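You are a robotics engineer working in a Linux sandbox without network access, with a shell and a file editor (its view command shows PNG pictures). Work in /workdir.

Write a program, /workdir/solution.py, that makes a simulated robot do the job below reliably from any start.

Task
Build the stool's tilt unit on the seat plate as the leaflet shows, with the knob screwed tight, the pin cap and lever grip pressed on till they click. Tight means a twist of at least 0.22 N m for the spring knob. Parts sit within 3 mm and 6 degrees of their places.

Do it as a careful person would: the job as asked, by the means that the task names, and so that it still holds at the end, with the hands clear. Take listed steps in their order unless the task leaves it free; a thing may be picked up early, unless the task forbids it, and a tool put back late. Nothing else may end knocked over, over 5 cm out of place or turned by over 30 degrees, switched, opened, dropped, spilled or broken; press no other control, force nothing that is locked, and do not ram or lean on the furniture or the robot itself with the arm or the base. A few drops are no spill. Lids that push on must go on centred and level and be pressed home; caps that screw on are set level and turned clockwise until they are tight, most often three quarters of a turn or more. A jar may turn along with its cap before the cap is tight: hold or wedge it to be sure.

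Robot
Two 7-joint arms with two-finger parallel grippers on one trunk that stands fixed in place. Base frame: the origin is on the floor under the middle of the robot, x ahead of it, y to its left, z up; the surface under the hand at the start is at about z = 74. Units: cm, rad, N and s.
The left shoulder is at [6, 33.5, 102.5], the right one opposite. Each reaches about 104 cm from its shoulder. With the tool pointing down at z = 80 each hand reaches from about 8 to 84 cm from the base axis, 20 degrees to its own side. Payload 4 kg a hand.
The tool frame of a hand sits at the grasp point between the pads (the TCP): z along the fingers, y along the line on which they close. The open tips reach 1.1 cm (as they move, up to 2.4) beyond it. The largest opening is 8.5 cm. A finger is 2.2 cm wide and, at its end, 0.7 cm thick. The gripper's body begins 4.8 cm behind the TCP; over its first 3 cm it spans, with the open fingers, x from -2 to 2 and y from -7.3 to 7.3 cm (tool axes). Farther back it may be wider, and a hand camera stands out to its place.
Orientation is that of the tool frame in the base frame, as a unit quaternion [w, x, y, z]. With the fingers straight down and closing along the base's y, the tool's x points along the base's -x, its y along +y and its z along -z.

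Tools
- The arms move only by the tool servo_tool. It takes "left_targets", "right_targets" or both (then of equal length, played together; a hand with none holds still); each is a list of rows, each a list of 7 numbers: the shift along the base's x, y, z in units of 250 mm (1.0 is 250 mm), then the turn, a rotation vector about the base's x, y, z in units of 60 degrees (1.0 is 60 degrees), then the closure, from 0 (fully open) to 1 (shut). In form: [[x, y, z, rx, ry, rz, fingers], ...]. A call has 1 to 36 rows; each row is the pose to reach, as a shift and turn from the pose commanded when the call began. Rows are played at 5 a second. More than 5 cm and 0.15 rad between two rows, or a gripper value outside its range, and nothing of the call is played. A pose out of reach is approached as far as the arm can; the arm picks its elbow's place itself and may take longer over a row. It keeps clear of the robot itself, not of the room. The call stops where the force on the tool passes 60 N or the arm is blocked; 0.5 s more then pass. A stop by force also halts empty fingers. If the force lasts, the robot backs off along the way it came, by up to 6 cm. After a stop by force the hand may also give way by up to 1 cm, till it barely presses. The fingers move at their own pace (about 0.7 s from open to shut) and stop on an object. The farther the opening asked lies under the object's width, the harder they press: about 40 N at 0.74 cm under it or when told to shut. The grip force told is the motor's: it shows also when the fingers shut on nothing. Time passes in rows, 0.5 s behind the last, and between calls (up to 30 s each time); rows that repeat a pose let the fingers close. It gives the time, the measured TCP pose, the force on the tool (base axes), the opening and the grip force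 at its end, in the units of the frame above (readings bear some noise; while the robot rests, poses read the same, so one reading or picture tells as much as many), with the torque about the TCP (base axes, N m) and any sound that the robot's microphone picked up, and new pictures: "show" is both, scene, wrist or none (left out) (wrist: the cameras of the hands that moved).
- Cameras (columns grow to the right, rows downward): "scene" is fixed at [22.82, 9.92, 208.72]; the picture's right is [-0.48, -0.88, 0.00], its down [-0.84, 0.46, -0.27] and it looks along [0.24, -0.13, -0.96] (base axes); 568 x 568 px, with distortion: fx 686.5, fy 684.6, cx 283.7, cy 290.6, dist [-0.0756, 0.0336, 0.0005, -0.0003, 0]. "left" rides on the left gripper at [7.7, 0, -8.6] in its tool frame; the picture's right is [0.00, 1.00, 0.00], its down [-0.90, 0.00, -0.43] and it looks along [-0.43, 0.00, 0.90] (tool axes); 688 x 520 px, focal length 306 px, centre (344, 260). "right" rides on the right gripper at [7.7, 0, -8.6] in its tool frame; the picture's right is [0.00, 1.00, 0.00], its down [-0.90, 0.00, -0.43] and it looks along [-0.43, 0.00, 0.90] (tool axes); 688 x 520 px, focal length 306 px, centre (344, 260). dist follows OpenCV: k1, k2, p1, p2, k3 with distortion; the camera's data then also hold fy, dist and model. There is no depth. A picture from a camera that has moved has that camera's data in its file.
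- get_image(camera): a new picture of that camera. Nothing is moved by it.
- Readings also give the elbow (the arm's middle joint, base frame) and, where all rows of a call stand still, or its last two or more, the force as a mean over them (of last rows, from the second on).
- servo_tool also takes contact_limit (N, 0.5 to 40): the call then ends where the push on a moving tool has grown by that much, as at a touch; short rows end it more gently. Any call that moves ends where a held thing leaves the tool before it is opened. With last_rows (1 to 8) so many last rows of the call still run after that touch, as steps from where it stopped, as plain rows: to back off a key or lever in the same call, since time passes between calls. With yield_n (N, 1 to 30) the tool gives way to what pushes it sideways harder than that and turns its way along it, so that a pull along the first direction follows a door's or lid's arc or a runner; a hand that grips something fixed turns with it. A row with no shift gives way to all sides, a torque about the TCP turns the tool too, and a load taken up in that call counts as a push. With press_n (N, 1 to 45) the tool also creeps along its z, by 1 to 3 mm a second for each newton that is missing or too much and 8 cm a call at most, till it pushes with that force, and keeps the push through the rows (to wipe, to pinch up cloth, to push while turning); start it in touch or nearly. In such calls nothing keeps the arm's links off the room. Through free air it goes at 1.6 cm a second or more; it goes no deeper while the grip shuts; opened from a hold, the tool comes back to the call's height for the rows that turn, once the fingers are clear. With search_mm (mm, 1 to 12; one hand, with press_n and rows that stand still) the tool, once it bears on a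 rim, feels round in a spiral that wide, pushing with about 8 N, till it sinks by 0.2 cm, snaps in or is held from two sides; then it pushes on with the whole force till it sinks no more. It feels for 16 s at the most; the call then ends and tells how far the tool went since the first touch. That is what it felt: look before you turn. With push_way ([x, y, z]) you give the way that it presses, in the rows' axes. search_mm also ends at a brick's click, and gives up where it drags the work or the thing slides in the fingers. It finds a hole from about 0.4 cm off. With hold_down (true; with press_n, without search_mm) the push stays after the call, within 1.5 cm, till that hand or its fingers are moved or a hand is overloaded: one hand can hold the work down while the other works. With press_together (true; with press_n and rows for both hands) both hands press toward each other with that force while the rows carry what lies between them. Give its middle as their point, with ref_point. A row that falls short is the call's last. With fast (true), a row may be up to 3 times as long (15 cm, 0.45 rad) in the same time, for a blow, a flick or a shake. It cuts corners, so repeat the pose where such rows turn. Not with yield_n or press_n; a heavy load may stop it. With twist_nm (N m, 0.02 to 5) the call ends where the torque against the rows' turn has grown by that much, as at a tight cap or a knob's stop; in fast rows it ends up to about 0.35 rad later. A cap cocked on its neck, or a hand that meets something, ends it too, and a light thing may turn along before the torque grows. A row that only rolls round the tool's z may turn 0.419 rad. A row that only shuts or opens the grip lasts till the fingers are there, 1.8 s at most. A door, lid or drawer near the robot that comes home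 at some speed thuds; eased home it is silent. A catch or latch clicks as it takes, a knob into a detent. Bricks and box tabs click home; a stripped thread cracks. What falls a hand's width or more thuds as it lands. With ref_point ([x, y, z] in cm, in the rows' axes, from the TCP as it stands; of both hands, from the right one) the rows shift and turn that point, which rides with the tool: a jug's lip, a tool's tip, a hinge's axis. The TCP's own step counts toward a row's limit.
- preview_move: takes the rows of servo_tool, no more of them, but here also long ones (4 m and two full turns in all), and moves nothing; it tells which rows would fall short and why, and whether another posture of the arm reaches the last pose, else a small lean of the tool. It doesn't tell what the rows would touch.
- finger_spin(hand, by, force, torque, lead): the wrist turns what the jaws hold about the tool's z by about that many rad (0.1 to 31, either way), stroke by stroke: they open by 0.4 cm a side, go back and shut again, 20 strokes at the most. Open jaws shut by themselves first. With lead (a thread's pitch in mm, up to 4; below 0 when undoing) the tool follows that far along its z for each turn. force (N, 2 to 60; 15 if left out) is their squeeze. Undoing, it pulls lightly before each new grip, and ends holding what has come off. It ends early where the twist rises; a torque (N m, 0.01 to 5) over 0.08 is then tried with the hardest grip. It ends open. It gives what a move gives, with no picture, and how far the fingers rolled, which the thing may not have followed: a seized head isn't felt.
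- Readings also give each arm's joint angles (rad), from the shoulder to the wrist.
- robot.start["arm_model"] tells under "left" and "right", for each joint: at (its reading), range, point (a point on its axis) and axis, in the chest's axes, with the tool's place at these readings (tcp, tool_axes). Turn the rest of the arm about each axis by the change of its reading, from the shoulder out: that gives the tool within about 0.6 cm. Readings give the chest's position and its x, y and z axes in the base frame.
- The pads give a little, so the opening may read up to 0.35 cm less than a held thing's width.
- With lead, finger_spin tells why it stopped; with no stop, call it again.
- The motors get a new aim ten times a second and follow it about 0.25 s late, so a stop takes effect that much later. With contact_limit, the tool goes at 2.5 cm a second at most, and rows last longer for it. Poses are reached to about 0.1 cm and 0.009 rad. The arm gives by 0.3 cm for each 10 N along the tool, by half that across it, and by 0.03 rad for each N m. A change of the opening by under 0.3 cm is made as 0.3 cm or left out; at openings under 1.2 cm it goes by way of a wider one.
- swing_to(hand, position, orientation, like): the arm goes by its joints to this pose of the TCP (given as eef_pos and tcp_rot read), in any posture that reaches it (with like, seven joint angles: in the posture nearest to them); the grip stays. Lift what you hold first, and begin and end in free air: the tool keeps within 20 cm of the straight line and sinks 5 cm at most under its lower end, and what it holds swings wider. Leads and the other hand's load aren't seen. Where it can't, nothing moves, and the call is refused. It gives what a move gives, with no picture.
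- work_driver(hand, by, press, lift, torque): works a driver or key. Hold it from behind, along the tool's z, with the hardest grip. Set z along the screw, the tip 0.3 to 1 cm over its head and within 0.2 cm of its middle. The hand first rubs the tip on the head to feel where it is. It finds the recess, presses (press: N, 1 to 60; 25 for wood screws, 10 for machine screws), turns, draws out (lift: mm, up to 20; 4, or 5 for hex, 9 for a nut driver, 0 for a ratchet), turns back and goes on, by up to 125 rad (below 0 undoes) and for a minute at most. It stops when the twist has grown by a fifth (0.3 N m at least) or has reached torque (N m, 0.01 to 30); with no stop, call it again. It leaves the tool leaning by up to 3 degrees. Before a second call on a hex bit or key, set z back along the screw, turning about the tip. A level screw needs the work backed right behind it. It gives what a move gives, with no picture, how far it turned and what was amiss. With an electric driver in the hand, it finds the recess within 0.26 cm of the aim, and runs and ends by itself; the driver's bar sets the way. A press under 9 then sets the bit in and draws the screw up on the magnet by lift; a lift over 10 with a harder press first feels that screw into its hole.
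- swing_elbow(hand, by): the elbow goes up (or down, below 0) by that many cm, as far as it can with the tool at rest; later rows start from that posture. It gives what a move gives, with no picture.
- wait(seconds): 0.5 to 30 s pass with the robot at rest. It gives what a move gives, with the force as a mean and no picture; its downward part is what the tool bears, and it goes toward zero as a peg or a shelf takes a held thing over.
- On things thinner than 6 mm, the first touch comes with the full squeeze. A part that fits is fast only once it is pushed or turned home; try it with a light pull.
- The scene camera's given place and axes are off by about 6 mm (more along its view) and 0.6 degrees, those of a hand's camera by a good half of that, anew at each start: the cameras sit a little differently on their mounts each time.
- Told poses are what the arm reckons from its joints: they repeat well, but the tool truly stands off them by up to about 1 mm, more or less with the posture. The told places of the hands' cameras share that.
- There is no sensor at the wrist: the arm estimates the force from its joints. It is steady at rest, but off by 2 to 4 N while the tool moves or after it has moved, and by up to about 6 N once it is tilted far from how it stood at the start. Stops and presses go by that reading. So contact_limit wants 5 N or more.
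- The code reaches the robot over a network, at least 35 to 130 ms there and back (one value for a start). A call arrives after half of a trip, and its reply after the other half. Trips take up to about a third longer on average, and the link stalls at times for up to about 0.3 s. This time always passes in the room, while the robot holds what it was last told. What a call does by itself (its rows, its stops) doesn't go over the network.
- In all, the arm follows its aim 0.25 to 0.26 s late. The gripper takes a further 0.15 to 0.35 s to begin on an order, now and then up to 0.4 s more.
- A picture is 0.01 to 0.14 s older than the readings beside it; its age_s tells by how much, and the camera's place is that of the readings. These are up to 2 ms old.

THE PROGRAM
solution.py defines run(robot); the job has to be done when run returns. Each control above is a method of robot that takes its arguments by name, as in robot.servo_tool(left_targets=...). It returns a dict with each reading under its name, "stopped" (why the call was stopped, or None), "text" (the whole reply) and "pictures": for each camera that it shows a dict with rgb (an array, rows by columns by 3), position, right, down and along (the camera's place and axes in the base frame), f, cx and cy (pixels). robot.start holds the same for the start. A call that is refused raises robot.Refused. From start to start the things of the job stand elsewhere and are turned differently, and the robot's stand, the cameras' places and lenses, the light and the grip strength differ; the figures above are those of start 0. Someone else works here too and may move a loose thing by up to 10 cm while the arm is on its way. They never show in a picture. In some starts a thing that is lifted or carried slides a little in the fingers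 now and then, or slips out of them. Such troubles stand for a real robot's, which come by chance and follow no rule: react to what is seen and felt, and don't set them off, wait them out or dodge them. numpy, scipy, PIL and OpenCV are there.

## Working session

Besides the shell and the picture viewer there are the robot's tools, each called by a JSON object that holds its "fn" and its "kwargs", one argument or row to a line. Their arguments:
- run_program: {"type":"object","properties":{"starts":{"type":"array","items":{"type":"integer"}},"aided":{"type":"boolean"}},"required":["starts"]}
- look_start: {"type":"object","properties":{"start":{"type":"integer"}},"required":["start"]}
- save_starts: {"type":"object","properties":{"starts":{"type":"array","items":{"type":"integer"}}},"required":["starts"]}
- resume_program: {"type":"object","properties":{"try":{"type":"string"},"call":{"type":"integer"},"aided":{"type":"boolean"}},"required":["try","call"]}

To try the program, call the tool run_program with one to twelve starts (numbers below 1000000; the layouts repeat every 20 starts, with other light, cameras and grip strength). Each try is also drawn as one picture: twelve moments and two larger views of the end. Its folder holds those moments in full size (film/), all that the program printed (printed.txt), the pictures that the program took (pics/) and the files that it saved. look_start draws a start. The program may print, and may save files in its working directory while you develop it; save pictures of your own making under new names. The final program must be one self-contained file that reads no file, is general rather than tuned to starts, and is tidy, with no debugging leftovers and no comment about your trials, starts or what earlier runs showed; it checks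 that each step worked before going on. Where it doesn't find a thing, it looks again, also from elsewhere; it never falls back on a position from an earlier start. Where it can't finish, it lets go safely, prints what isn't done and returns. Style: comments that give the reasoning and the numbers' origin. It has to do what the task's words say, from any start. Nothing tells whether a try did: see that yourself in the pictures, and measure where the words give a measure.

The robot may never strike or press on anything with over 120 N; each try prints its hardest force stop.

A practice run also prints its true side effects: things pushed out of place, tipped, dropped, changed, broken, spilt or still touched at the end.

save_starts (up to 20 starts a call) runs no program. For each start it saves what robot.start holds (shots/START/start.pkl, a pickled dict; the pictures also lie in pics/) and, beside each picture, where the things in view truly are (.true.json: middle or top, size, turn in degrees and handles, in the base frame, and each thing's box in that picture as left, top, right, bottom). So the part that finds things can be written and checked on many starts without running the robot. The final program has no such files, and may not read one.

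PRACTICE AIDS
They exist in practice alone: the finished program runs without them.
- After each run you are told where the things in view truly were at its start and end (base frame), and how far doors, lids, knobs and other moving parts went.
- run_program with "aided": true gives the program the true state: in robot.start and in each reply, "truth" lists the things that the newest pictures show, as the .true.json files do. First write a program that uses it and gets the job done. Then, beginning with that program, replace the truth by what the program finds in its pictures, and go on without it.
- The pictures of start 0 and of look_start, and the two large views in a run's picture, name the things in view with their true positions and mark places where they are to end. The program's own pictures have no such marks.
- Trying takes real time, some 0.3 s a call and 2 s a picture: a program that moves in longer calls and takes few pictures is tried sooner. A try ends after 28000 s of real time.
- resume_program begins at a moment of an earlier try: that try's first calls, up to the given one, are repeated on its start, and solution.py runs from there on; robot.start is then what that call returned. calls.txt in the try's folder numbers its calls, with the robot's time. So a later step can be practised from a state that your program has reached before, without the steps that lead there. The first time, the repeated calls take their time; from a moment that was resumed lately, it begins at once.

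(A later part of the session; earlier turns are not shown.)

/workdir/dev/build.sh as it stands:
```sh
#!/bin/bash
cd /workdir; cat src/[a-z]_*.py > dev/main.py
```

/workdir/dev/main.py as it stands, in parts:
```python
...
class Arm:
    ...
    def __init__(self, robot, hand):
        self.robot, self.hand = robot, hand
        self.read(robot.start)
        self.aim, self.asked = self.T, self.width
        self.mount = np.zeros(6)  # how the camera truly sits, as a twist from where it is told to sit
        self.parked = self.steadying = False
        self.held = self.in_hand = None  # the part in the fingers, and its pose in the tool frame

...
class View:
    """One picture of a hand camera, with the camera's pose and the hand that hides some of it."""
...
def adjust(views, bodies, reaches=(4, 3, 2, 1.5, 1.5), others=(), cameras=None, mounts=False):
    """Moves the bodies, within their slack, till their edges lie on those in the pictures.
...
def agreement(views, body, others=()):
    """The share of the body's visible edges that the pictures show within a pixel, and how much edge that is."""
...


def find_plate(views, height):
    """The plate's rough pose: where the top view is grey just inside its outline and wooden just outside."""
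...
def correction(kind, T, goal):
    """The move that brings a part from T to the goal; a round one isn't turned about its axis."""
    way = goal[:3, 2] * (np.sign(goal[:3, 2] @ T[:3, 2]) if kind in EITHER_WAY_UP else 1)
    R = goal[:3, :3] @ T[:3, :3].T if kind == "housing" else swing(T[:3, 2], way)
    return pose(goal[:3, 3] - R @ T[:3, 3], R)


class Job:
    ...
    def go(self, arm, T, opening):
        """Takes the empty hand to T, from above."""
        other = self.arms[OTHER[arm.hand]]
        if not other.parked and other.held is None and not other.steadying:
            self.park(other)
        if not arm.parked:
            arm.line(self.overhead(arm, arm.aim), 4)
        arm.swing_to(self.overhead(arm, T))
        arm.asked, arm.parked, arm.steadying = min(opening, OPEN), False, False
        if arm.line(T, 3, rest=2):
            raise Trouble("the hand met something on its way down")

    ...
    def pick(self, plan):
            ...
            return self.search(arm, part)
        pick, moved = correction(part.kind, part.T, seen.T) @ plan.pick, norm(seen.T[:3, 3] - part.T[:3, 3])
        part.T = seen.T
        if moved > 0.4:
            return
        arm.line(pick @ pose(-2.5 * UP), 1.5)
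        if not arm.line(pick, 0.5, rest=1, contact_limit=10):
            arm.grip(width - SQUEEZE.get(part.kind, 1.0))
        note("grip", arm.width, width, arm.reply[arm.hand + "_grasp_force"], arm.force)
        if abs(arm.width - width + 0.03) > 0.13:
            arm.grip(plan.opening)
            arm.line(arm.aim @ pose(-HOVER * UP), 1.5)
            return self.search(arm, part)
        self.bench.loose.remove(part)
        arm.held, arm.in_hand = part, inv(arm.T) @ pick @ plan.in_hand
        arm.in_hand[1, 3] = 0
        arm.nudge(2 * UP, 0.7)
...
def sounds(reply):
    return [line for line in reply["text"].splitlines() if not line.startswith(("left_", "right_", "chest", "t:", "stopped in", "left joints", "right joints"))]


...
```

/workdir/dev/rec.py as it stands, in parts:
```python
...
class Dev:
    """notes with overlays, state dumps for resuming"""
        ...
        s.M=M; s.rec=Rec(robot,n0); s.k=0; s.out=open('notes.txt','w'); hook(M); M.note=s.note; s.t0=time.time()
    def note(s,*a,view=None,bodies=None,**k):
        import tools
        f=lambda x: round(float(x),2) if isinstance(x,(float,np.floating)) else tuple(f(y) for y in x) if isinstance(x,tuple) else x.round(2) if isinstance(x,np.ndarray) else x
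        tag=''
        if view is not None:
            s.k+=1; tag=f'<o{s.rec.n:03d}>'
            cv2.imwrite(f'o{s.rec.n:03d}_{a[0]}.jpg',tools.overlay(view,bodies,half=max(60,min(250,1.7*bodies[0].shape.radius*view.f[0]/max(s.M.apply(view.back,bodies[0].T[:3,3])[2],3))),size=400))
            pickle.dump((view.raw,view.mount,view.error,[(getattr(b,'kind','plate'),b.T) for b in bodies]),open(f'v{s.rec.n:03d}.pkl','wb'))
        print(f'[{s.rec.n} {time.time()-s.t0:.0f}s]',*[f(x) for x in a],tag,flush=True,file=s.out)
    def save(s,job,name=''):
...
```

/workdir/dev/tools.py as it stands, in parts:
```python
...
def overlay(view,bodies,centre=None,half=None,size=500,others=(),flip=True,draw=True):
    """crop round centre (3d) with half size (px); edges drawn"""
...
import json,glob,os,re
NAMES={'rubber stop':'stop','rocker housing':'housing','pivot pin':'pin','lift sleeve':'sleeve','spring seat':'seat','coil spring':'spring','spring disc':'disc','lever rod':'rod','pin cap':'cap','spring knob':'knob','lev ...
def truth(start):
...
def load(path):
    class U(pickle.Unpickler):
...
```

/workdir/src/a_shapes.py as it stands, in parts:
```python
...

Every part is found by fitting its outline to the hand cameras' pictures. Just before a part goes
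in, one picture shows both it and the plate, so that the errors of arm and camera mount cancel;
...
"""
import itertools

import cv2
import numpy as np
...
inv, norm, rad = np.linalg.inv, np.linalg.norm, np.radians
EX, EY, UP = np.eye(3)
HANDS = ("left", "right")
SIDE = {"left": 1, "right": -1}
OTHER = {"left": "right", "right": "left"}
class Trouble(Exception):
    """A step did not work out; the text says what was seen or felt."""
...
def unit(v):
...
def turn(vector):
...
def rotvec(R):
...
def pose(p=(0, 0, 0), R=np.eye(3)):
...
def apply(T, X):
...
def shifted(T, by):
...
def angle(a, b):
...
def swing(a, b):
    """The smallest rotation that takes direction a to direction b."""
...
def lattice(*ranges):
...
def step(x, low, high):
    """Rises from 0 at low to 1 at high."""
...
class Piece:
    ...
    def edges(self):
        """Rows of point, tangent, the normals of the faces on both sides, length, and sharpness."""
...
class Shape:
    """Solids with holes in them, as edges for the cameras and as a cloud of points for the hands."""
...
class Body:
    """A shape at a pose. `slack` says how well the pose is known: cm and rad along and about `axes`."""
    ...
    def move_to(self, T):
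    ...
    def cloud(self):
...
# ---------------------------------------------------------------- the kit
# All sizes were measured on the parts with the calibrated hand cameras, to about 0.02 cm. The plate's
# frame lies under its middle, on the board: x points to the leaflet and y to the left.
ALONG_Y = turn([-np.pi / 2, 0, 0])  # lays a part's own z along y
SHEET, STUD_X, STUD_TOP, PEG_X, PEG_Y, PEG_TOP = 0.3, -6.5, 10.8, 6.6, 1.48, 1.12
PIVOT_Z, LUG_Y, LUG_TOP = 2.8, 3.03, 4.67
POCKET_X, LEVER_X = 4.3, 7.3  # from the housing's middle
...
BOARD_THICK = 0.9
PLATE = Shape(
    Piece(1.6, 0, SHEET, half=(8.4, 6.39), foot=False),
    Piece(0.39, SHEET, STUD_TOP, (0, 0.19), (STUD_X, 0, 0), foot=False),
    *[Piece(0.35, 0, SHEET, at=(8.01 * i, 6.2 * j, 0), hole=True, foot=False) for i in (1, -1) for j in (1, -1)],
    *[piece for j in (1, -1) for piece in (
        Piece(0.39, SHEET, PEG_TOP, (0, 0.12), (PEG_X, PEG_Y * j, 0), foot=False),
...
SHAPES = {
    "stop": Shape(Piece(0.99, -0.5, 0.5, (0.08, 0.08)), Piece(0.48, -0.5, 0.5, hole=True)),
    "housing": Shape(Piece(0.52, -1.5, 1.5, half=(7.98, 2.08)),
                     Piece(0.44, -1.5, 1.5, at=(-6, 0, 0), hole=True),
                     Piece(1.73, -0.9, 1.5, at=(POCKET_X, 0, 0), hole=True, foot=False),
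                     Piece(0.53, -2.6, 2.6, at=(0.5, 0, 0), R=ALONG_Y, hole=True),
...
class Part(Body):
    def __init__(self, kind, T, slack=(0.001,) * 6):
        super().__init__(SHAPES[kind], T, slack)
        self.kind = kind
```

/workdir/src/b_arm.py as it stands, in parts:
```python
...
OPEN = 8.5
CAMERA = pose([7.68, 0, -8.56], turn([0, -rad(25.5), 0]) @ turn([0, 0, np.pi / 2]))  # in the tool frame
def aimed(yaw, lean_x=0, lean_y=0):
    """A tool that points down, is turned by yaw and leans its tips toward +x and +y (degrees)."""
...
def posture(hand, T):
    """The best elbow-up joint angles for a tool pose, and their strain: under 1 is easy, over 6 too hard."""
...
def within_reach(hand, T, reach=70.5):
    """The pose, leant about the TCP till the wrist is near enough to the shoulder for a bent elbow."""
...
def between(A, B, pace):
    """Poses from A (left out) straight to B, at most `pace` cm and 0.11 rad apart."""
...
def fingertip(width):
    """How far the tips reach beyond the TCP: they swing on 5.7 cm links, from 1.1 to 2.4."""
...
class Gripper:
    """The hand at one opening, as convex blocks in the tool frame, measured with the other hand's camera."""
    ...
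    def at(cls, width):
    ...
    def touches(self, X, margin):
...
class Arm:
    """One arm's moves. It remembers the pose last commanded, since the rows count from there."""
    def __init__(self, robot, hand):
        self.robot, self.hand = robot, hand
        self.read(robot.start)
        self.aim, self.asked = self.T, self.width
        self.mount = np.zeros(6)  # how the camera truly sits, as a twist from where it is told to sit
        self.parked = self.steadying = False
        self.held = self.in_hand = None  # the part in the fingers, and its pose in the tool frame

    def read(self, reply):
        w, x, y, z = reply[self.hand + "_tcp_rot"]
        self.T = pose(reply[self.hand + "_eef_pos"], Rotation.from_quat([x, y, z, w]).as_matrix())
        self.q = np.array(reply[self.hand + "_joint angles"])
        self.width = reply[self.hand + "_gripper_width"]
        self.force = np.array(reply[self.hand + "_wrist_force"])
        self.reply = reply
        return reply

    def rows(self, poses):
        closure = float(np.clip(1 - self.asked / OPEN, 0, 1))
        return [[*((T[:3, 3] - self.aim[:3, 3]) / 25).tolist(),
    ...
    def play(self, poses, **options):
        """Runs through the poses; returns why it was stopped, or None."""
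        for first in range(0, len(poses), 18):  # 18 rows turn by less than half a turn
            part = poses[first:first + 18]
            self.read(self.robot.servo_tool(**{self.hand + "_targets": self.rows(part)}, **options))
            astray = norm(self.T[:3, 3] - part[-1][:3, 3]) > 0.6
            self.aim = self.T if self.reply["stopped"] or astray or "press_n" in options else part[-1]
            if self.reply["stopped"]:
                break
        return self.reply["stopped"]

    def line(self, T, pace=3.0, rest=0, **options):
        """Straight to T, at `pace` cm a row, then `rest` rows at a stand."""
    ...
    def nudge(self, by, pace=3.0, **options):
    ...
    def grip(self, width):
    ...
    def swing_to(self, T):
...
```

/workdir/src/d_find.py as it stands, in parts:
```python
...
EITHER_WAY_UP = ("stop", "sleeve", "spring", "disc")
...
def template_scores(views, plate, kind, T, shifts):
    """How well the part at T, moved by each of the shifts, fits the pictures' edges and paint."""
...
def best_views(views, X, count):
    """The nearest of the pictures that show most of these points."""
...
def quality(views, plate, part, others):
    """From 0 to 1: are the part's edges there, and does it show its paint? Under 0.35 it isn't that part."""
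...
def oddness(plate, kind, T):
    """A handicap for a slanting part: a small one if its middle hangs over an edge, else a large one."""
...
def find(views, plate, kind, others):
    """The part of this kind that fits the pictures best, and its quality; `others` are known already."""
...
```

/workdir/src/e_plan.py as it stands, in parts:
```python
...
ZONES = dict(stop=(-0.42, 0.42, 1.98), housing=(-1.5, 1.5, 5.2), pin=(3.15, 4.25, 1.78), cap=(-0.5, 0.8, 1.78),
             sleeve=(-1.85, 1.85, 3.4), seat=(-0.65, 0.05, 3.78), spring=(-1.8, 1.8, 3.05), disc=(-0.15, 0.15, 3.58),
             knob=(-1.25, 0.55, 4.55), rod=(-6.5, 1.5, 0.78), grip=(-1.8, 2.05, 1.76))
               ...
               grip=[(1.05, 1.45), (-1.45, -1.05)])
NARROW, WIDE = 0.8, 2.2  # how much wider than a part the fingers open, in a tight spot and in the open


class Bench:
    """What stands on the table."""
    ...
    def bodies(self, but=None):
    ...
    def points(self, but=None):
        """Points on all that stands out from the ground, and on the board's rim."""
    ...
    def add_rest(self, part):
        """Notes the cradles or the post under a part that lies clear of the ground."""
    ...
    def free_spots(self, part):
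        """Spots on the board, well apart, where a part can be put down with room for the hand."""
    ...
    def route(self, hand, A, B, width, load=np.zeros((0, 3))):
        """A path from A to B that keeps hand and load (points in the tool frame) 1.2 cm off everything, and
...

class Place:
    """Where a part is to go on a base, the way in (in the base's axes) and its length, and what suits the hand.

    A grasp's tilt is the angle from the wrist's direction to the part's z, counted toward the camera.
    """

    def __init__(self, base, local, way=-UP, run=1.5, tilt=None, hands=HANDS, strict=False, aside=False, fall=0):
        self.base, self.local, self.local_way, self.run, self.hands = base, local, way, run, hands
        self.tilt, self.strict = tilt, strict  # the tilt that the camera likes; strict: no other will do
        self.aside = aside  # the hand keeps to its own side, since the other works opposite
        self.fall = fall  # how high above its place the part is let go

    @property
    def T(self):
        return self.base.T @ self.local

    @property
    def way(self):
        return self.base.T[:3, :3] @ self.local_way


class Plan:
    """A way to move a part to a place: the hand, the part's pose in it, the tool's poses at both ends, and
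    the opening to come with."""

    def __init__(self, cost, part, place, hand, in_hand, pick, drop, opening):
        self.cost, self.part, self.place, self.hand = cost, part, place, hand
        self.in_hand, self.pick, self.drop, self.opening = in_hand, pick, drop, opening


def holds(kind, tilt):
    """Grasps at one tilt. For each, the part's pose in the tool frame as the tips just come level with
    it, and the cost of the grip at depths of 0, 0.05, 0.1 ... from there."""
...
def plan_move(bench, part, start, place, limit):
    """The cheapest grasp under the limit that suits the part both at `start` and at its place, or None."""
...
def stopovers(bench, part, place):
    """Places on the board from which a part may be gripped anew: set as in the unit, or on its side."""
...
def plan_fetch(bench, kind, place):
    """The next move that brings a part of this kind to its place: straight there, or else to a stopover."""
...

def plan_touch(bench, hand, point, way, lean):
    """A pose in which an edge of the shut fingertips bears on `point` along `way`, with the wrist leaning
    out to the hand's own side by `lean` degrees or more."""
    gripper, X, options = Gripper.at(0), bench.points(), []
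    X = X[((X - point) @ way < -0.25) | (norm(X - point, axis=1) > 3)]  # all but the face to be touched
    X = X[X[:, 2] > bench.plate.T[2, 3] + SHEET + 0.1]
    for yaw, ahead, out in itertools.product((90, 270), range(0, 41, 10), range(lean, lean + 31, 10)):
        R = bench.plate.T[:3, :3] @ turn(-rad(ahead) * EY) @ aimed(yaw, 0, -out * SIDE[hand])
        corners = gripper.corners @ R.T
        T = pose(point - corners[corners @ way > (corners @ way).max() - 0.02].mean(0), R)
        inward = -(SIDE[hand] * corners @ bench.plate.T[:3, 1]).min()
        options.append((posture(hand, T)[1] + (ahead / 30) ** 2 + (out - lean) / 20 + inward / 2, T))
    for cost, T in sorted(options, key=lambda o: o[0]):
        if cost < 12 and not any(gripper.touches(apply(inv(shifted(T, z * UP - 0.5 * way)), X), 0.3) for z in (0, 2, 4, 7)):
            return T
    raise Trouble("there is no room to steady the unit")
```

```bash
cd /workdir; cp -r src /tmp/src_old; python3 - <<'EOF'
import re
def sub(f,a,b):
    s=open(f).read(); assert s.count(a)==1,(f,a,s.count(a)); open(f,'w').write(s.replace(a,b))
# parts
sub('src/a_shapes.py','''        super().__init__(SHAPES[kind], T, slack)
        self.kind = kind
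''','''        super().__init__(SHAPES[kind], T, slack)
        self.kind, self.doubtful = kind, False  # doubtful: it has to be looked for before it is taken
''')
# arm
sub('src/b_arm.py','''        self.held = self.in_hand = None  # the part in the fingers, and its pose in the tool frame
''','''        self.held = self.in_hand = None  # the part in the fingers, and its pose in the tool frame
        self.taken_at = None  # the tool's pose where it took that part
''')
sub('src/b_arm.py','''        self.robot, self.hand = robot, hand
        self.read(robot.start)''','''        self.robot, self.hand, self.snapped = robot, hand, False
        self.read(robot.start)''')
sub('src/b_arm.py','''        self.force = np.array(reply[self.hand + "_wrist_force"])
        self.reply = reply
        return reply
''','''        self.force = np.array(reply[self.hand + "_wrist_force"])
        self.gripping = reply[self.hand + "_grasp_force"] > 1 and self.width > 0.4
        self.snapped |= bool(re.search("heard:.*(snap|click)", reply.get("text", "")))
        self.reply = reply
        return reply
''')
sub('src/b_arm.py','''            if self.reply["stopped"]:
                break
''','''            if self.held and not self.gripping:
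                raise Trouble(f"the {self.held.kind} slipped out of the fingers")
            if self.reply["stopped"]:
                break
''')
sub('src/a_shapes.py','import itertools\n','import itertools\nimport re\n')
# place
s=open('src/e_plan.py').read()
a=s.index('class Place:'); b=s.index('class Plan:')
s=s[:a]+'''class Place:
    """Where a part is to go on a base, and how. A grasp's tilt is the angle from the wrist's direction to the
    part's z, counted toward the camera."""

    def __init__(self, base, local, depth=0.9, way=-UP, tilt=None, hands=HANDS, strict=False, aside=False,
                 fall=0, settle=np.eye(4), backing=None):
        self.base, self.local, self.hands = base, local, hands
        self.run, self.local_way = depth + GAP, way  # how far it goes in, and which way in the base's axes
        self.tilt, self.strict = tilt, strict  # the tilt that the camera likes; strict: no other will do
        self.aside = aside  # the hand keeps to its own side, since the other works opposite
        self.fall = fall  # how high above its place the part is let go
        self.settle = settle  # how it moves on from where it is put
        self.backing = backing  # a body and a point on it, where the left hand takes the push

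    @property
    def T(self):
        return self.base.T @ self.local

    @property
    def way(self):
        return self.base.T[:3, :3] @ self.local_way

    def short(self, T):
        """How far a part at T has still to go."""
        return (self.T[:3, 3] - T[:3, 3]) @ self.way

    def entered(self, T):
        aside = norm(np.cross(self.T[:3, 3] - T[:3, 3], self.way))
        return aside < 0.4 and -1.2 < self.short(T) < self.run - GAP and abs(T[:3, 2] @ self.T[:3, 2]) > 0.96


'''+s[b:]
s=s.replace('''NARROW, WIDE = 0.8, 2.2  # how much wider than a part the fingers open, in a tight spot and in the open
''','''NARROW, WIDE = 0.8, 2.2  # how much wider than a part the fingers open, in a tight spot and in the open
GAP = 0.6  # between a part and what it is to go onto, when it is lined up
''')
open('src/e_plan.py','w').write(s)
EOF
cat > src/g_job.py <<'EOF'


# ---------------------------------------------------------------- looking and moving about

KIT = ("housing", "stop", "stop", "stop", "cap", "spring", "pin", "knob", "grip", "disc", "seat", "rod", "sleeve")
TABLE = 74.0  # the surface under the hands at the start, roughly; a touch on the plate gives the true height
FOUND = 0.35  # the least quality of a fit that is believed


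def correction(kind, T, goal):
    """The move that brings a part from T to the goal; a round one isn't turned about its axis."""
    way = goal[:3, 2] * (np.sign(goal[:3, 2] @ T[:3, 2]) if kind in EITHER_WAY_UP else 1)
    R = goal[:3, :3] @ T[:3, :3].T if kind == "housing" else swing(T[:3, 2], way)
    return pose(goal[:3, 3] - R @ T[:3, 3], R)


def camera_at(eye, R):
    return pose(eye - R @ CAMERA[:3, 3], R)


class Scout:
    """The two arms, and what their cameras find on the table."""

    def __init__(self, robot):
        self.robot, self.arms = robot, {hand: Arm(robot, hand) for hand in HANDS}
        self.plate = Body(Shape(PLATE.solids[0]), pose((TABLE + BOARD_THICK) * UP), (1, 1, 0.3, 1e-4, 1e-4, 0.05))
        self.bench = None

    def overhead(self, arm, T):
        """The pose raised so far that a swing, which may sink by 5 cm, stays above the 12 cm of the unit."""
        lowest = apply(T, Gripper.at(OPEN).corners)[:, 2].min()
        return within_reach(arm.hand, shifted(T, max(self.plate.T[2, 3] + 17 - lowest, 0) * UP), 69.5)

    def rise(self, arm):
        if arm.steadying:
            arm.nudge(1.5 * unit(SIDE[arm.hand] * self.plate.T[:3, 1] + 0.5 * UP), 0.5)
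            arm.steadying = False
        top = self.overhead(arm, arm.aim)
        if top[2, 3] > arm.aim[2, 3] + 0.1:
            arm.line(top, 4)

    def park(self, arm):
        if not arm.parked:
            self.rise(arm)
            arm.swing_to(pose([40, 42 * SIDE[arm.hand], 102], aimed(30 * SIDE[arm.hand])))
            arm.parked = True

    def go(self, arm, T, opening):
        """Takes the empty hand to T, from above; the other makes room unless it is at work."""
        other = self.arms[OTHER[arm.hand]]
        if other.held is None and not other.steadying:
            self.park(other)
        self.rise(arm)
        arm.asked, arm.parked = min(opening, OPEN), False
        arm.swing_to(self.overhead(arm, T))
        if arm.line(T, 3, rest=2):
            raise Trouble("the hand met something on its way down")

    def picture(self, arm):
        reply = self.robot.get_image(camera=arm.hand)
        return View(reply["pictures"][arm.hand], arm.hand, arm.width, arm.mount)

    def look(self, arm, T):
        self.go(arm, T, OPEN)
        return self.picture(arm)

    def survey(self, arm):
        """Five pictures of this hand's half of the board. The camera turns a lot between them, so that
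        they also tell how it sits on the hand."""
        s = SIDE[arm.hand]
        return [self.look(arm, camera_at(apply(self.plate.T, [x, y * s, z]), aimed(yaw * s, lean_x, lean_y * s)))
                for x, y, z, yaw, lean_x, lean_y in ((-20, 22, 32, 10, 0, 0), (-3, 22, 32, 10, 8, 0),
                                                     (-4, -10, 28, 110, 15, -12), (-2, 16, 27, 240, 15, -15),
                                                     (-10, 16, 30, 200, 0, 0))]

    def first_sight(self, arm):
        """A picture of the plate, and its rough pose from it."""
        height = self.plate.T[2, 3]
        for x, y in ((46, 4), (50, -12), (50, 20), (58, 4)):
            view = self.look(arm, camera_at(np.array([x, y, height + 37]), aimed(10)))
            self.plate.T = find_plate([view], height + SHEET)
            adjust([view], [self.plate], (12, 8, 6, 4, 3, 2), cameras=MOUNT_SLACK)
            note("plate", self.plate.T[:3, 3], agreement([view], self.plate))
            if agreement([view], self.plate)[0] > 0.45:
                return view
        raise Trouble("the seat plate is nowhere to be seen")

    def touch_plate(self, arm):
        """The board's height, from a light touch on a bare corner of the plate."""
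        above = lambda z: pose(apply(self.plate.T, [-5, 6, SHEET + fingertip(0) + z]), aimed(200))
        self.go(arm, above(2), 0)
        if not arm.line(above(-2), 0.15, contact_limit=6):
            raise Trouble("the fingers did not find the seat plate")
        return arm.T[2, 3] - fingertip(0) - SHEET

    def take_stock(self):
        """Finds the plate, the cameras' true seats and the parts."""
        plate, (left, right) = self.plate, self.arms.values()
        views = [self.first_sight(left), *self.survey(left)]
        plate.T[2, 3], plate.slack[2] = self.touch_plate(left), 0.001
        views += self.survey(right)
        adjust(views, [plate], (20, 16, 12, 8, 6, 4, 3), cameras=ARM_SLACK, mounts=True)
        plate.shape = PLATE
        adjust(views, [plate], (4, 3, 2, 2, 1.5, 1.5), cameras=ARM_SLACK, mounts=True)
        note("calibrated", plate.T[:3, 3], agreement(views, plate), left.mount, right.mount, views=views)
        if agreement(views, plate)[0] < 0.5:
            raise Trouble("the pictures do not agree on the seat plate")
        plate.home, plate.slack = plate.T.copy(), np.array([0.3, 0.3, 1e-4, 1e-4, 1e-4, 0.03])
        self.bench = Bench(plate)
        for kind in KIT:
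            part, score = find(views, plate, kind, self.bench.bodies())
            note("found", kind, part and apply(inv(plate.T), part.T[:3, 3]), part and part.T[:3, 2], score)
            if score > FOUND:
                part.doubtful = oddness(plate, kind, part.T) > 0  # a slanting one needs a closer look
                self.bench.loose.append(part)
                self.bench.add_rest(part)

    def close_ups(self, point, count=3, height=22):
        """Pictures of a spot on the table from several sides, 24 degrees off the plumb line."""
        X, poses, views = self.bench.points(), [], []
        for arm, yaw in itertools.product(self.arms.values(), range(0, 360, 20)):
            R = aimed(yaw)
            T = camera_at(np.r_[point[:2], self.plate.T[2, 3] + height] + 0.45 * height * R[:, 0], R)
            for _ in range(6):
                T = within_reach(arm.hand, T, 69.5)
                if not Gripper.at(OPEN).touches(apply(inv(T), X), 2.5):
                    poses.append((posture(arm.hand, T)[1] + angle(T[:3, 2], -UP) / 20, arm, T))
                    break
                T = shifted(T, 2 * UP)
        for _ in range(count):
            alike = lambda T: sum(step(angle(T[:3, 0], view.tool[:3, 0]), 100, 0) for view in views)
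            _, arm, T = min(poses, key=lambda p: p[0] + 5 * alike(p[2]) + 1.5 * p[1].parked)
            views.append(self.look(arm, T))
        return views

    def locate(self, view, held=(), anew=False):
        """Updates the pose of the unit, which stands loose on the board; tells whether the picture shows it."""
        others, before, fits = [*self.bench.bodies(), *held], self.plate.T.copy(), []
        start = find_plate([view], before[2, 3] + SHEET) if anew else before
        for first in ((), (10, 8, 6, 4), (26, 20, 15, 11, 8, 6, 4)):
            self.plate.move_to(start)
            view.error[:] = 0
            view.place()
            adjust([view], [self.plate], (*first, 3, 2, 1.5, 1.5), others, cameras=ARM_SLACK)
            fits.append((agreement([view], self.plate, others)[0], self.plate.T, view.error.copy()))
            if fits[-1][0] > 0.62:
                break
        score, T, error = max(fits, key=lambda f: f[0])
        note("unit", score, len(fits), apply(inv(self.plate.home), T[:3, 3])[:2], np.degrees(rotvec(T[:3, :3] @ self.plate.home[:3, :3].T))[2])
        seen = score > 0.48
        self.plate.move_to(T if seen else before)
        view.error = error * seen
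        view.place()
        return seen

    def find_unit(self):
        """A picture from above that shows where the unit stands now."""
        for height in (26, 32, 38):
            view, = self.close_ups(self.plate.T[:3, 3], 1, height)
            if self.locate(view) or self.locate(view, anew=True):
                return view
        raise Trouble("the unit is nowhere to be seen")

    def search(self, kind, place, part=None):
        """Finds a part that isn't where it was: round that spot, on its way into its place, and then all
        over the board. Returns it."""
        others, spot = self.bench.bodies(but=part), (part or place).T[:3, 3]
        for pictures in (lambda: self.close_ups(spot), *[lambda arm=arm: self.survey(arm) for arm in self.arms.values()],
                         *[lambda y=y: self.close_ups(apply(self.plate.home, [8, y, 0]), height=28) for y in (22, -22, -38)]):
            views = pictures()
            found, score = max(find(views, self.plate, kind, others), find_entered(views, self.plate, kind, place, others),
                               key=lambda f: f[1])
            note("search", kind, score, found and found.T[:3, 3] - spot, found and found.T[:3, 2], views=views, bodies=found and [found])
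            if score > FOUND + 0.05:
                self.bench.loose[:] = [p for p in self.bench.loose if p is not part] + [found]
                return found
        raise Trouble(f"the {kind} is nowhere to be seen")


# ---------------------------------------------------------------- the job

HOVER = 5.0  # how far short of a grasp the part is looked at once more
SQUEEZE = dict(stop=0.2)  # rubber would shut its own hole; other parts are gripped 1 cm under their width
SEATED = 0.35  # short of its place by less, a part is past every rim that could hold it up
# A blocked part is tried again to these sides: first where the one picture is least sure, along its sight.
# The narrowest entry, the grip's, is 0.3 wide.
DODGES = [(0.2, 0), (-0.2, 0), (0, 0.2), (0, -0.2), (0.42, 0), (-0.42, 0)]


class Job(Scout):
    def pick(self, plan):
        """Grips a part and tells whether the fingers hold it; if it has been moved, they don't try."""
        part, arm, width = plan.part, self.arms[plan.hand], ZONES[plan.part.kind][2]
        self.go(arm, plan.pick @ pose(-HOVER * UP), plan.opening)
        view = self.picture(arm)
        seen, score = find_near(view, self.plate, part, self.bench.bodies(but=part))
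        note("hover", part.kind, seen.T[:3, 3] - part.T[:3, 3], score, view=view, bodies=[seen])
        part.doubtful = score < FOUND
        if part.doubtful:
            return False
        pick, moved = correction(part.kind, part.T, seen.T) @ plan.pick, norm(seen.T[:3, 3] - part.T[:3, 3])
        part.T = seen.T
        if moved > 0.4:
            return False
        part.doubtful = True
        arm.line(pick @ pose(-2.5 * UP), 1.5)
        if not arm.line(pick, 0.5, rest=1, contact_limit=10):
            arm.grip(width - SQUEEZE.get(part.kind, 1.0))
        note("grip", arm.width, width, arm.reply[arm.hand + "_grasp_force"], arm.force)
        if not arm.gripping or abs(arm.width - width + 0.03) > 0.15:
            arm.grip(plan.opening)
            arm.line(arm.aim @ pose(-HOVER * UP), 1.5)
            return False
        self.bench.loose.remove(part)
        arm.held, arm.in_hand, arm.taken_at = part, inv(arm.T) @ pick @ plan.in_hand, arm.aim
        arm.in_hand[1, 3] = 0
        return True

    def carry(self, arm, T):
        arm.nudge(1.5 * UP, 0.7)
        path = self.bench.route(arm.hand, arm.aim, T, arm.width, apply(arm.in_hand, arm.held.shape.cloud))
        if arm.play([P for A, B in zip([arm.aim] + path, path) for P in between(A, B, 2)] + [T] * 2):
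            raise Trouble(f"the arm was stopped while it carried the {arm.held.kind}")
        note("carried", arm.T[:3, 3] - T[:3, 3], np.degrees(norm(rotvec(arm.T[:3, :3] @ T[:3, :3].T))), arm.q)

    def let_go(self, arm):
        """Opens the fingers just enough and draws them off the part."""
        part, arm.held = arm.held, None
        part.T, part.doubtful = arm.T @ arm.in_hand, True
        self.bench.loose.append(part)
        arm.grip(ZONES[part.kind][2] + NARROW)
        arm.line(arm.aim @ pose(-4 * UP), 1, rest=2)

    def put_down(self, arm, T):
        self.carry(arm, shifted(T, 2 * UP))
        arm.nudge(-2.1 * UP, 0.3, contact_limit=6)
        note("put", arm.T[:3, 3] - T[:3, 3], arm.force)
        self.let_go(arm)

    def take(self, kind, place):
        """Gets a part into a hand in a grasp that suits its place, if need be by way of stopovers. Returns the
        plan, or None and the part if it has dropped into its place by itself."""
        for _ in range(10):
            parts = [p for p in self.bench.loose if p.kind == kind]
            for part in parts or [None]:
                if part is None or part.doubtful:
                    part = self.search(kind, place, part)
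                if place.entered(part.T) and place.short(part.T) < SEATED and kind != "knob":
                    return None, part
            plan = plan_fetch(self.bench, kind, place) or plan_room(self.bench, kind)
            if plan is None:
                raise Trouble(f"the fingers can't get at the {kind}")
            note("plan", plan.part.kind, plan.hand, plan.cost, plan.in_hand[:3, 3], plan.in_hand[:3, 2], plan.place is place or plan.place.local[:3, 3])
            if self.pick(plan):
                if plan.place is place:
                    return plan, plan.part
                self.put_down(self.arms[plan.hand], plan.drop)
        raise Trouble(f"the {kind} could not be gripped")

    def sight(self, arm, place):
        """The held part's pose, from one picture of both it and the unit."""
        view, kind = self.picture(arm), arm.held.kind
        held = Part(kind, view.tool @ arm.in_hand)
        if not self.locate(view, [held]):
            note("lost", view=view, bodies=[held, self.plate, *self.bench.built])
            raise Trouble("the unit is not where it stood")
        if place.base is not self.plate:
            adjust([view], [place.base], (4, 3, 2, 1.5), [held, *self.bench.bodies()])
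        held, score = find_held(view, self.plate, Part(kind, view.tool @ arm.in_hand), self.bench.bodies())
        G = inv(view.tool) @ held.T
        note("sight", kind, "in hand", G[:3, 3] - arm.in_hand[:3, 3], np.degrees(rotvec(G[:3, :3] @ arm.in_hand[:3, :3].T)),
             score, "short", place.short(held.T), view=view, bodies=[held, self.plate, *self.bench.built])
        if score < 0.3:
            raise Trouble(f"the {kind} can't be made out between the fingers")
        arm.in_hand = G
        return held.T, unit(held.T[:3, 3] - view.eye)

    def insert(self, arm, place):
        """Lines the held part up and pushes it home: first 1 cm in, then all the way. Since the unit and the
        part may both give way to a push, it is a picture that tells how far the part got."""
        kind, dodges, aside = arm.held.kind, iter(DODGES), np.zeros(3)
        T, ray = self.sight(arm, place)
        start = lambda: correction(kind, T, shifted(place.T, aside - place.way * min(place.short(T), place.run))) @ arm.T
        if not place.entered(T):
            arm.line(start(), 0.7, rest=2, contact_limit=10)
            T, ray = self.sight(arm, place)
        first = unit(ray - place.way * (ray @ place.way))
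        for _ in range(12):
            short = min(place.short(T), place.run)
            goal = max(place.run - GAP - 1, 0) if short > place.run - GAP - 0.4 and place.run > 3 else 0
            arm.line(start(), 0.5, rest=1)
            arm.line(shifted(arm.aim, place.way * (short - goal + 0.25)), 0.35, rest=2, contact_limit=8)
            note("in", goal, arm.force, arm.reply["stopped"], arm.width, sounds(arm.reply))
            T, _ = self.sight(arm, place)
            if place.entered(T) and place.short(T) < SEATED:
                return
            if place.short(T) > goal + SEATED or not place.entered(T):
                dodge = next(dodges, None)
                if dodge is None:
                    break
                aside = dodge[0] * first + dodge[1] * np.cross(place.way, first)
                arm.line(shifted(arm.T, -place.way * max(GAP, place.run - place.short(T) if goal else 0)), 0.35, rest=2)
                T, _ = self.sight(arm, place)
        raise Trouble(f"the {kind} does not go in")

    def check(self, view, part, place):
        """Makes sure that the part sits in its place, if need be from other sides, and counts it to the unit."""
        others, views = self.bench.bodies(but=part), [view]
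        for _ in range(2):
            part.T = place.T @ place.settle
            self.locate(views[-1])
            free = Part(part.kind, place.T @ place.settle, (0.15, 0.15, 0.15, 0.01, 0.01, 0.02))
            adjust(views, [free], (4, 3, 2, 1.5), others)
            score, off = quality(views, self.plate, free, others), free.T[:3, 3] - (place.T @ place.settle)[:3, 3]
            note("placed", part.kind, off, angle(free.T[:3, 2], place.T[:3, 2]), score, view=views[-1], bodies=[free, self.plate, *self.bench.built])
            if score > FOUND and norm(off) < 0.4:
                # It rests on the parts below, which give its height and its slope better than a picture does.
                part.T, part.slack = place.T @ place.settle, np.array([0.05, 0.05, 0.002, 0.0005, 0.0005, 0.01])
                adjust(views, [part], (4, 3, 2, 1.5), others)
                return
            views = self.close_ups(place.T[:3, 3], height=26) if len(views) == 1 else views
        raise Trouble(f"the {part.kind} does not sit in its place")

    def steady(self, arm):
        """Presses the plate onto the board, so that it can't turn along with the knob."""
        T = plan_touch(self.bench, arm.hand, apply(self.plate.T, [5, 6 * SIDE[arm.hand], SHEET]), -UP, 40)
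        self.go(arm, shifted(T, 1.0 * UP), 0)
        arm.steadying = True
        arm.nudge(-1.5 * UP, 0.2, contact_limit=6)
        arm.play([arm.aim] * 8, press_n=10, push_way=[0, 0, -1], hold_down=True)
        note("steady", arm.T[:3, 3] - T[:3, 3], arm.force)

    def back(self, arm, body, point):
        """Sets the shut fingertips against a point that faces this hand's side."""
        way = -self.plate.T[:3, 1] * SIDE[arm.hand]
        T = plan_touch(self.bench, arm.hand, apply(body.T, point), way, 30)
        self.go(arm, shifted(T, 3 * UP - way), 0)
        arm.steadying = True
        if arm.line(shifted(T, -way), 1, contact_limit=10):
            raise Trouble("the fingers met something beside the unit")
        arm.line(shifted(T, -0.05 * way), 0.3, rest=1, contact_limit=8)
        note("back", arm.T[:3, 3] - T[:3, 3], arm.force)

    def squeeze(self, force):
        left, right = self.arms.values()
        before = left.T, right.T
        reply = self.robot.servo_tool(left_targets=left.rows([left.aim] * 10), right_targets=right.rows([right.aim] * 10),
                                      press_n=force, press_together=True, ref_point=((left.T - right.T)[:3, 3] / 2).tolist())
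        for arm in left, right:
            arm.read(reply)
            arm.aim = arm.T
        note("squeeze", force, left.T[:3, 3] - before[0][:3, 3], right.T[:3, 3] - before[1][:3, 3], left.force, right.force, sounds(reply), reply["stopped"])
        return norm((left.T - right.T)[:3, 3])

    def click(self, part, place):
        """Presses a cap or grip home between the fingertips of both hands, harder and harder till it snaps.
        The pads alone would let it slide at 20 N, and the loose plate would at 8 N."""
        left, right = self.arms.values()
        if not left.steadying:
            self.back(left, *place.backing)
        self.back(right, part, [0, 0, part.shape.cloud[:, 2].min()])
        span = norm((left.T - right.T)[:3, 3])
        for force in (10, 20, 25, 30, 35, 40, 45):
            if span - self.squeeze(force) > 1.2 or right.snapped or right.reply["stopped"]:
                break
        self.squeeze(2)
        self.rise(left)
        if not right.snapped:
            raise Trouble(f"the {part.kind} did not click")

    def screw(self, arm, place):
        """Turns the knob down its thread, of 1.25 mm pitch, till it is tight with a good margin."""
        knob, T = arm.held, arm.T @ arm.in_hand
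        arm.held = None
        try:
            if norm(arm.in_hand[:2, 3]) > 0.15 or angle(arm.T[:3, 2], -UP) > 2:  # the wrist has to turn about the stud
                arm.grip(ZONES["knob"][2] + NARROW)
                arm.line(pose([*place.T[:2, 3], arm.T[2, 3]], swing(arm.T[:3, 2], -UP) @ arm.T[:3, :3]), 0.5, rest=1)
            for _ in range(6):
                before = arm.T[2, 3]
                reply = arm.read(self.robot.finger_spin(hand=arm.hand, by=31, force=25, torque=0.4, lead=1.25))
                arm.aim, T = arm.T, shifted(T, (arm.T[2, 3] - before) * UP)
                short = T[2, 3] - (place.T @ place.settle)[2, 3]
                note("spin", short, arm.force, arm.width, sounds(reply))
                if reply["stopped"] or short < -0.6:
                    break
        finally:
            arm.held, arm.in_hand = knob, inv(arm.T) @ T
            self.let_go(arm)
        if "twist" not in (reply["stopped"] or "") or abs(short) > 0.4:
            raise Trouble("the knob did not come tight at the end of its thread")

    def fit(self, kind, place):
        """One step of the leaflet, from fetching the part to the look at it in its place."""
        plan, part = self.take(kind, place)
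        if plan:
            arm = self.arms[plan.hand]
            if not place.entered(part.T):
                self.carry(arm, shifted(plan.drop, -place.way * (place.run + 2) + (1 + place.way[2]) * UP))
            if place.backing:
                self.back(self.arms["left"], *place.backing)
            if kind == "knob":
                self.steady(self.arms[OTHER[arm.hand]])
            try:
                self.insert(arm, place)
            except Trouble:
                if arm.gripping:
                    arm.nudge(-place.way * max(place.run + 1 - place.short(arm.T @ arm.in_hand), 0), 0.5, contact_limit=15)
                raise
            self.screw(arm, place) if kind == "knob" else self.let_go(arm)
        self.check(self.picture(arm) if plan else self.find_unit(), part, place)
        if kind in ("cap", "grip") and not self.arms["right"].snapped:
            self.click(part, place)
            self.bench.loose.remove(part)
            self.bench.built.append(part)
            self.find_unit()
        else:
            self.bench.loose.remove(part)
            self.bench.built.append(part)
        for arm in self.arms.values():
            if arm.steadying:
                self.rise(arm)

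    def free_hands(self):
        """Takes the hands off the unit, and puts a part that is still held back where it came from."""
        for arm in self.arms.values():
            if arm.steadying:
                self.park(arm)
        for arm in self.arms.values():
            if arm.held and arm.gripping:
                try:
                    self.put_down(arm, arm.taken_at)
                except Trouble:
                    pass  # it slipped out on the way, and will be looked for
            if arm.held:
                self.let_go(arm)

    def build(self, kind, place):
        """One step of the leaflet; after a trouble the hands are freed and it is tried anew."""
        self.arms["right"].snapped = False
        for attempts_left in range(5, -1, -1):
            try:
                if attempts_left < 5:
                    self.free_hands()
                    self.find_unit()
                self.fit(kind, place)
                return self.bench.built[-1]
            except (Trouble, self.robot.Refused) as trouble:
                note("TROUBLE", trouble, [sounds(a.reply) for a in self.arms.values()])
                if not attempts_left:
                    raise

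    def place(self, k):
        """The leaflet's steps. The heights follow from stacking the parts on the 0.3 cm sheet; the depths
        reach from where a part first meets the stud, a peg or a hole to its place."""
        plate, built = self.plate, {part.kind: part for part in self.bench.built}
        pin, housing, rod = (built.get(kind) for kind in ("pin", "housing", "rod"))
        on_stud = lambda z, depth, tilt=20, **more: Place(plate, pose([STUD_X, 0, z]), depth, tilt=tilt, **more)
        on_peg = lambda y: Place(plate, pose([PEG_X, y, 0.8]), tilt=20)
        behind_rod = housing, [LEVER_X, 2.6, 0]
        return [("stop", on_stud(0.8, 10.5, 35)), ("stop", on_peg(-PEG_Y)), ("stop", on_peg(PEG_Y)),
                ("housing", Place(plate, pose([-0.5, 0, 2.8]), 9.5, tilt=10)),
                ("pin", Place(plate, pose([0, -0.06, PIVOT_Z], ALONG_Y), 7.4, -EY, 70, ["left"], aside=True)),
                ("cap", Place(pin, pose([0, 0, -3.9]), 1.2, UP, -110, ["right"], aside=True, backing=(pin, [0, 0, 4.3]))),
                ("sleeve", Place(housing, pose([POCKET_X, 0, 1.1]), 2.4, tilt=20)),
                ("seat", on_stud(5, 6.5)), ("spring", on_stud(7.1, 5.7)), ("disc", on_stud(9.25, 1.7)),
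                ("knob", on_stud(11.52, 0.7, 0, strict=True, settle=pose(-0.8 * UP))),
                # The rod droops by the play in its hole: one degree.
                ("rod", Place(housing, pose([LEVER_X, -5.4, 0], ALONG_Y), 4.2, EY, -100, ["right"], aside=True,
                              backing=behind_rod, settle=pose(0.09 * EY, turn(rad(1) * EX)))),
                ("grip", Place(rod, pose([0, 0, -7.1]), 2.1, UP, -100, ["right"], backing=behind_rod))][k]


STEPS = ("stop on the stud", "right stop", "left stop", "housing", "pivot pin", "pin cap", "lift sleeve", "spring seat",
         "spring", "disc", "knob", "lever rod", "lever grip")


def run(robot):
    job, done = Job(robot), 0
    try:
        job.take_stock()
        for done in range(len(STEPS)):
            job.build(*job.place(done))
    except (Trouble, robot.Refused) as trouble:
        print(f"Stopped, because {trouble}. Not done: {', '.join(STEPS[done:])}.")
        job.free_hands()
    for arm in job.arms.values():
        job.park(arm)


def sounds(reply):
    return [line for line in reply["text"].splitlines() if not line.startswith(("left_", "right_", "chest", "t:", "stops so", "left joints", "right joints"))]


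def note(*a, **k):
    pass
EOF
cat >> src/d_find.py <<'EOF'


def find_near(view, plate, part, others):
    """A part that should lie within 1.5 cm of its known place, and its quality, from one close picture."""
    tilt = 0.1 if oddness(plate, part.kind, part.T) else 0.002
    shifts, fits = lattice(*[np.arange(-1.5, 1.6, 0.15)] * 2, [0]), []
    for shift in (0, shifts[template_scores([view], plate, part.kind, part.T, shifts).argmax()]):
        seen = Part(part.kind, shifted(part.T, shift), (0.3, 0.3, 0.04, tilt, tilt, 0.1))
        adjust([view], [seen], (6, 4, 3, 2, 1.5, 1.5), others)
        fits.append((seen, quality([view], plate, seen, others)))
    return max(fits, key=lambda f: f[1])


def find_entered(views, plate, kind, place, others):
    """A part that sits in its place or part of the way in, and its quality."""
    fits = []
    for short in np.arange(-0.8 * (kind == "knob"), place.run, 0.4):
        part = Part(kind, shifted(place.T, -short * place.way), (0.15, 0.15, 0.15, 0.03, 0.03, 0.03))
        seen = best_views(views, part.cloud()[::20], 3)
        adjust(seen, [part], (4, 3, 2), others)
        fits.append((part, quality(seen, plate, part, others)))
    return max(fits, key=lambda f: f[1])


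def find_held(view, plate, part, others):
    """The part in the fingers, and the agreement of its edges. One picture hardly tells how far away it is,
    so it counts as lying where it was gripped, unless it has clearly slid or turned between the pads."""
    ray, closing = unit(part.T[:3, 3] - view.eye), view.tool[:3, 1]
    axes = np.c_[unit(np.cross(closing, ray)), closing, ray]

    def fit(T, depth, pitch):
        held = Part(part.kind, T, (0.1, 0.03, depth, 0.005, pitch, 0.005))
        held.axes = axes
        adjust([view], [held], (5, 4, 3, 2, 1.5, 1.5), others)
        return held, agreement([view], held, others)[0]

    still = fit(part.T, 0.012, 0.01)
    shifts = np.outer(np.arange(-1.5, 2.1, 0.1), -UP)
    tried = [(score, shifted(T, shift)) for pitch in rad(np.arange(-30, 31, 6))
             for T in [pose(part.T[:3, 3], turn(pitch * closing) @ part.T[:3, :3])]
             for score, shift in zip(template_scores([view], plate, part.kind, T, shifts), shifts)]
    slid = max((fit(T, 0.06, 0.1) for T in (still[0].T, max(tried, key=lambda t: t[0])[1])), key=lambda f: f[1])
    note("held", still[1], slid[1], (slid[0].T[:3, 3] - part.T[:3, 3]) @ axes, np.degrees(rotvec(slid[0].T[:3, :3] @ part.T[:3, :3].T) @ closing))
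    return slid if slid[1] > still[1] + 0.15 else still
EOF
python3 - <<'EOF'
s=open('/workdir/src/e_plan.py').read()
a=s.index('def plan_touch')
s=s[:a]+'''def plan_room(bench, kind):
    """A move that takes the nearest neighbour away from a part that the fingers can't get at."""
    pairs = [(cKDTree(part.cloud()).query(other.cloud())[0].min(), other) for part in bench.loose if part.kind == kind
             for other in bench.loose if other is not part]
    for distance, other in sorted(pairs, key=lambda p: p[0]):
        for spot in bench.free_spots(other) if distance < 5 and not oddness(bench.plate, other.kind, other.T) else ():
            T = pose(spot + (other.T[2, 3] - other.cloud()[:, 2].min()) * UP, other.T[:3, :3])
            plan = plan_move(bench, other, other.T, Place(bench.leaflet, inv(bench.leaflet.T) @ T), 7.0)
            if plan and norm(spot - other.T[:3, 3]) > 6:
                return plan


'''+s[a:]
open('/workdir/src/e_plan.py','w').write(s)
EOF
```

```text
(no output)
```

```bash
cd /workdir; python3 - <<'EOF'
def sub(f,a,b,n=1):
    s=open(f).read(); assert s.count(a)==n,(f,a,s.count(a)); open(f,'w').write(s.replace(a,b))
g='src/g_job.py'
sub('src/b_arm.py','''        self.parked = self.steadying = False
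''','''        self.parked = False
        self.steadying = None  # while it holds the unit for the other hand: the way in which it bears on it
''')
sub(g,'''        if arm.steadying:
            arm.nudge(1.5 * unit(SIDE[arm.hand] * self.plate.T[:3, 1] + 0.5 * UP), 0.5)
            arm.steadying = False
''','''        if arm.steadying is not None:
            arm.nudge(-1.5 * arm.steadying, 0.5)
            arm.steadying = None
''')
sub(g,"if other.held is None and not other.steadying:","if other.held is None and other.steadying is None:")
sub(g,'''        arm.steadying = True
        arm.nudge(-1.5 * UP''','''        arm.steadying = -UP
        arm.nudge(-1.5 * UP''')
sub(g,'''        arm.steadying = True
        if arm.line''','''        arm.steadying = way
        if arm.line''')
sub(g,"if not left.steadying:","if left.steadying is None:")
sub(g,'''        self.rise(left)
        if not right.snapped''','''        self.rise(right)
        self.rise(left)
        if not right.snapped''')
sub(g,'''            if arm.steadying:
''','''            if arm.steadying is not None:
''',2)
sub(g,'''        for _ in range(12):
            short = min(place.short(T), place.run)
''','''        for _ in range(12):
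            if place.entered(T) and place.short(T) < SEATED:
                return
            short = min(place.short(T), place.run)
''')
sub(g,'''            if place.entered(T) and place.short(T) < SEATED:
                return
            if place.short(T) > goal''','''            if place.short(T) > goal''')
sub(g,'''        if not arm.line(pick, 0.5, rest=1, contact_limit=10):
            arm.grip(''','''        if arm.line(pick, 0.5, rest=1, contact_limit=10):
            arm.line(arm.aim @ pose(-0.15 * UP))
        if norm(arm.T[:3, 3] - pick[:3, 3]) < 0.45:
            arm.grip(''')
sub('dev/rec.py','''    def note(s,*a,view=None,bodies=None,**k):
        import tools
''','''    def note(s,*a,view=None,bodies=None,views=None,**k):
        import tools
        if views is not None:
            pickle.dump([(v.raw,v.mount,v.error) for v in views],open(f'vs{s.rec.n:03d}.pkl','wb'))
            if bodies: cv2.imwrite(f'o{s.rec.n:03d}_{a[0]}.jpg',np.hstack([tools.overlay(v,bodies,half=max(50,2*bodies[0].shape.radius*14),size=300) for v in views[:3]]))
''')
open('dev/tools.py','a').write('''def loadviews(path):
    out=[]
    for raw,mount,error in pickle.load(open(path,'rb')):
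        v=M.View(*raw,mount.copy()); v.error=error; v.place(); out.append(v)
    return out
''')
EOF
cat > dev/full.py <<'EOF'
import sys,traceback; sys.path.insert(0,'/workdir/dev')
import main as M, rec
from main import *
def go(robot,n0=0,state=None,first=0,last=13):
    d=rec.Dev(M,robot,n0)
    try:
        job=d.load(state) if state else Job(d.rec)
        try:
            if not state: job.take_stock()
            for k in range(first,last):
                d.save(job,f'_step{k}'); d.note('== STEP',k,STEPS[k])
                job.build(*job.place(k))
            d.note('ALL DONE')
        except (Trouble,robot.Refused) as t:
            d.note('GAVE UP',t); job.free_hands()
        for arm in job.arms.values(): job.park(arm)
    except Exception: d.note('CRASH',traceback.format_exc()[-900:])
EOF
cat > solution.py <<'EOF'
import sys; sys.path.insert(0,'/workdir/dev')
import full
def run(robot): full.go(robot)
EOF
bash dev/build.sh; python3 -m pyflakes dev/main.py 2>&1 | head; cat t10.py; df -h /workdir | tail -1; du -sh runs
```

```text
python3.13: No module named pyflakes
import sys; sys.path.insert(0,'dev')
from tools import *
from main import *
import time
def job_of(d):
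    views,plate,st=survey(d)
    c=d+'/parts.pkl'
    if not os.path.exists(c):
        others=[plate,Body(LEAFLET,plate.T)]
        for kind in KIT:
            others.append(find(views,plate,kind,others)[0])
        pickle.dump([(p.kind,p.T) for p in others[2:]],open(c,'wb'))
    b=Bench(plate); b.loose=[Part(k,T) for k,T in pickle.load(open(c,'rb'))]
    for p in b.loose: b.add_rest(p)
    j=Job.__new__(Job); j.plate=plate; j.bench=b
    return j,st
def show(pl):
    kind=pl.part.kind; G=pl.in_hand; w=ZONES[kind][2]; zm=np.mean(ZONES[kind][:2]); m=apply(G,[0,0,zm])
    return f"cost {pl.cost:.1f} {pl.hand:5} tilt {np.degrees(np.arctan2(G[0,2],-G[2,2])):.0f} x {m[0]:.2f} depth {fingertip(w)-m[2]:.2f} +{pl.opening-w:.1f} lean {angle(pl.pick[:3,2],-UP):.0f}/{angle(pl.drop[:3,2],-UP):.0f} strain {posture(pl.hand,pl.pick)[1]:.1f}/{posture(pl.hand,pl.drop)[1]:.1f}"
if __name__=='__main__':
  for d in SURVEYS:
    if d.split('start')[-1] not in sys.argv[2:]: continue
    j,st=job_of(d); b=j.bench; print('start',st,b.plate.T[:2,3])
    for k in range(13):
        kind,place=j.place(k)
        for _ in range(3):
            t0=time.time(); pl=plan_fetch(b,kind,place); dt=time.time()-t0
            if pl is None: p=[p for p in b.loose if p.kind==kind][0]; print(f"  {kind:8}{dt:4.1f}s NONE at",apply(inv(b.plate.T),p.T[:3,3])); break
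            p=pl.part
            if pl.place is not place or pl.cost>float(sys.argv[1]) or _: print(f"  {kind:8}{dt:4.1f}s",show(pl),'' if pl.place is place else f'via {pl.place.local[:3,3].round(1)} {pl.place.local[:3,2].round(1)}')
            if pl.place is place: break
            p.T=pl.place.T
        b.loose.remove(p); b.built.append(Part(kind,place.T))
/dev/vda        252G  2.2G   79G   3% /
744M	runs
```

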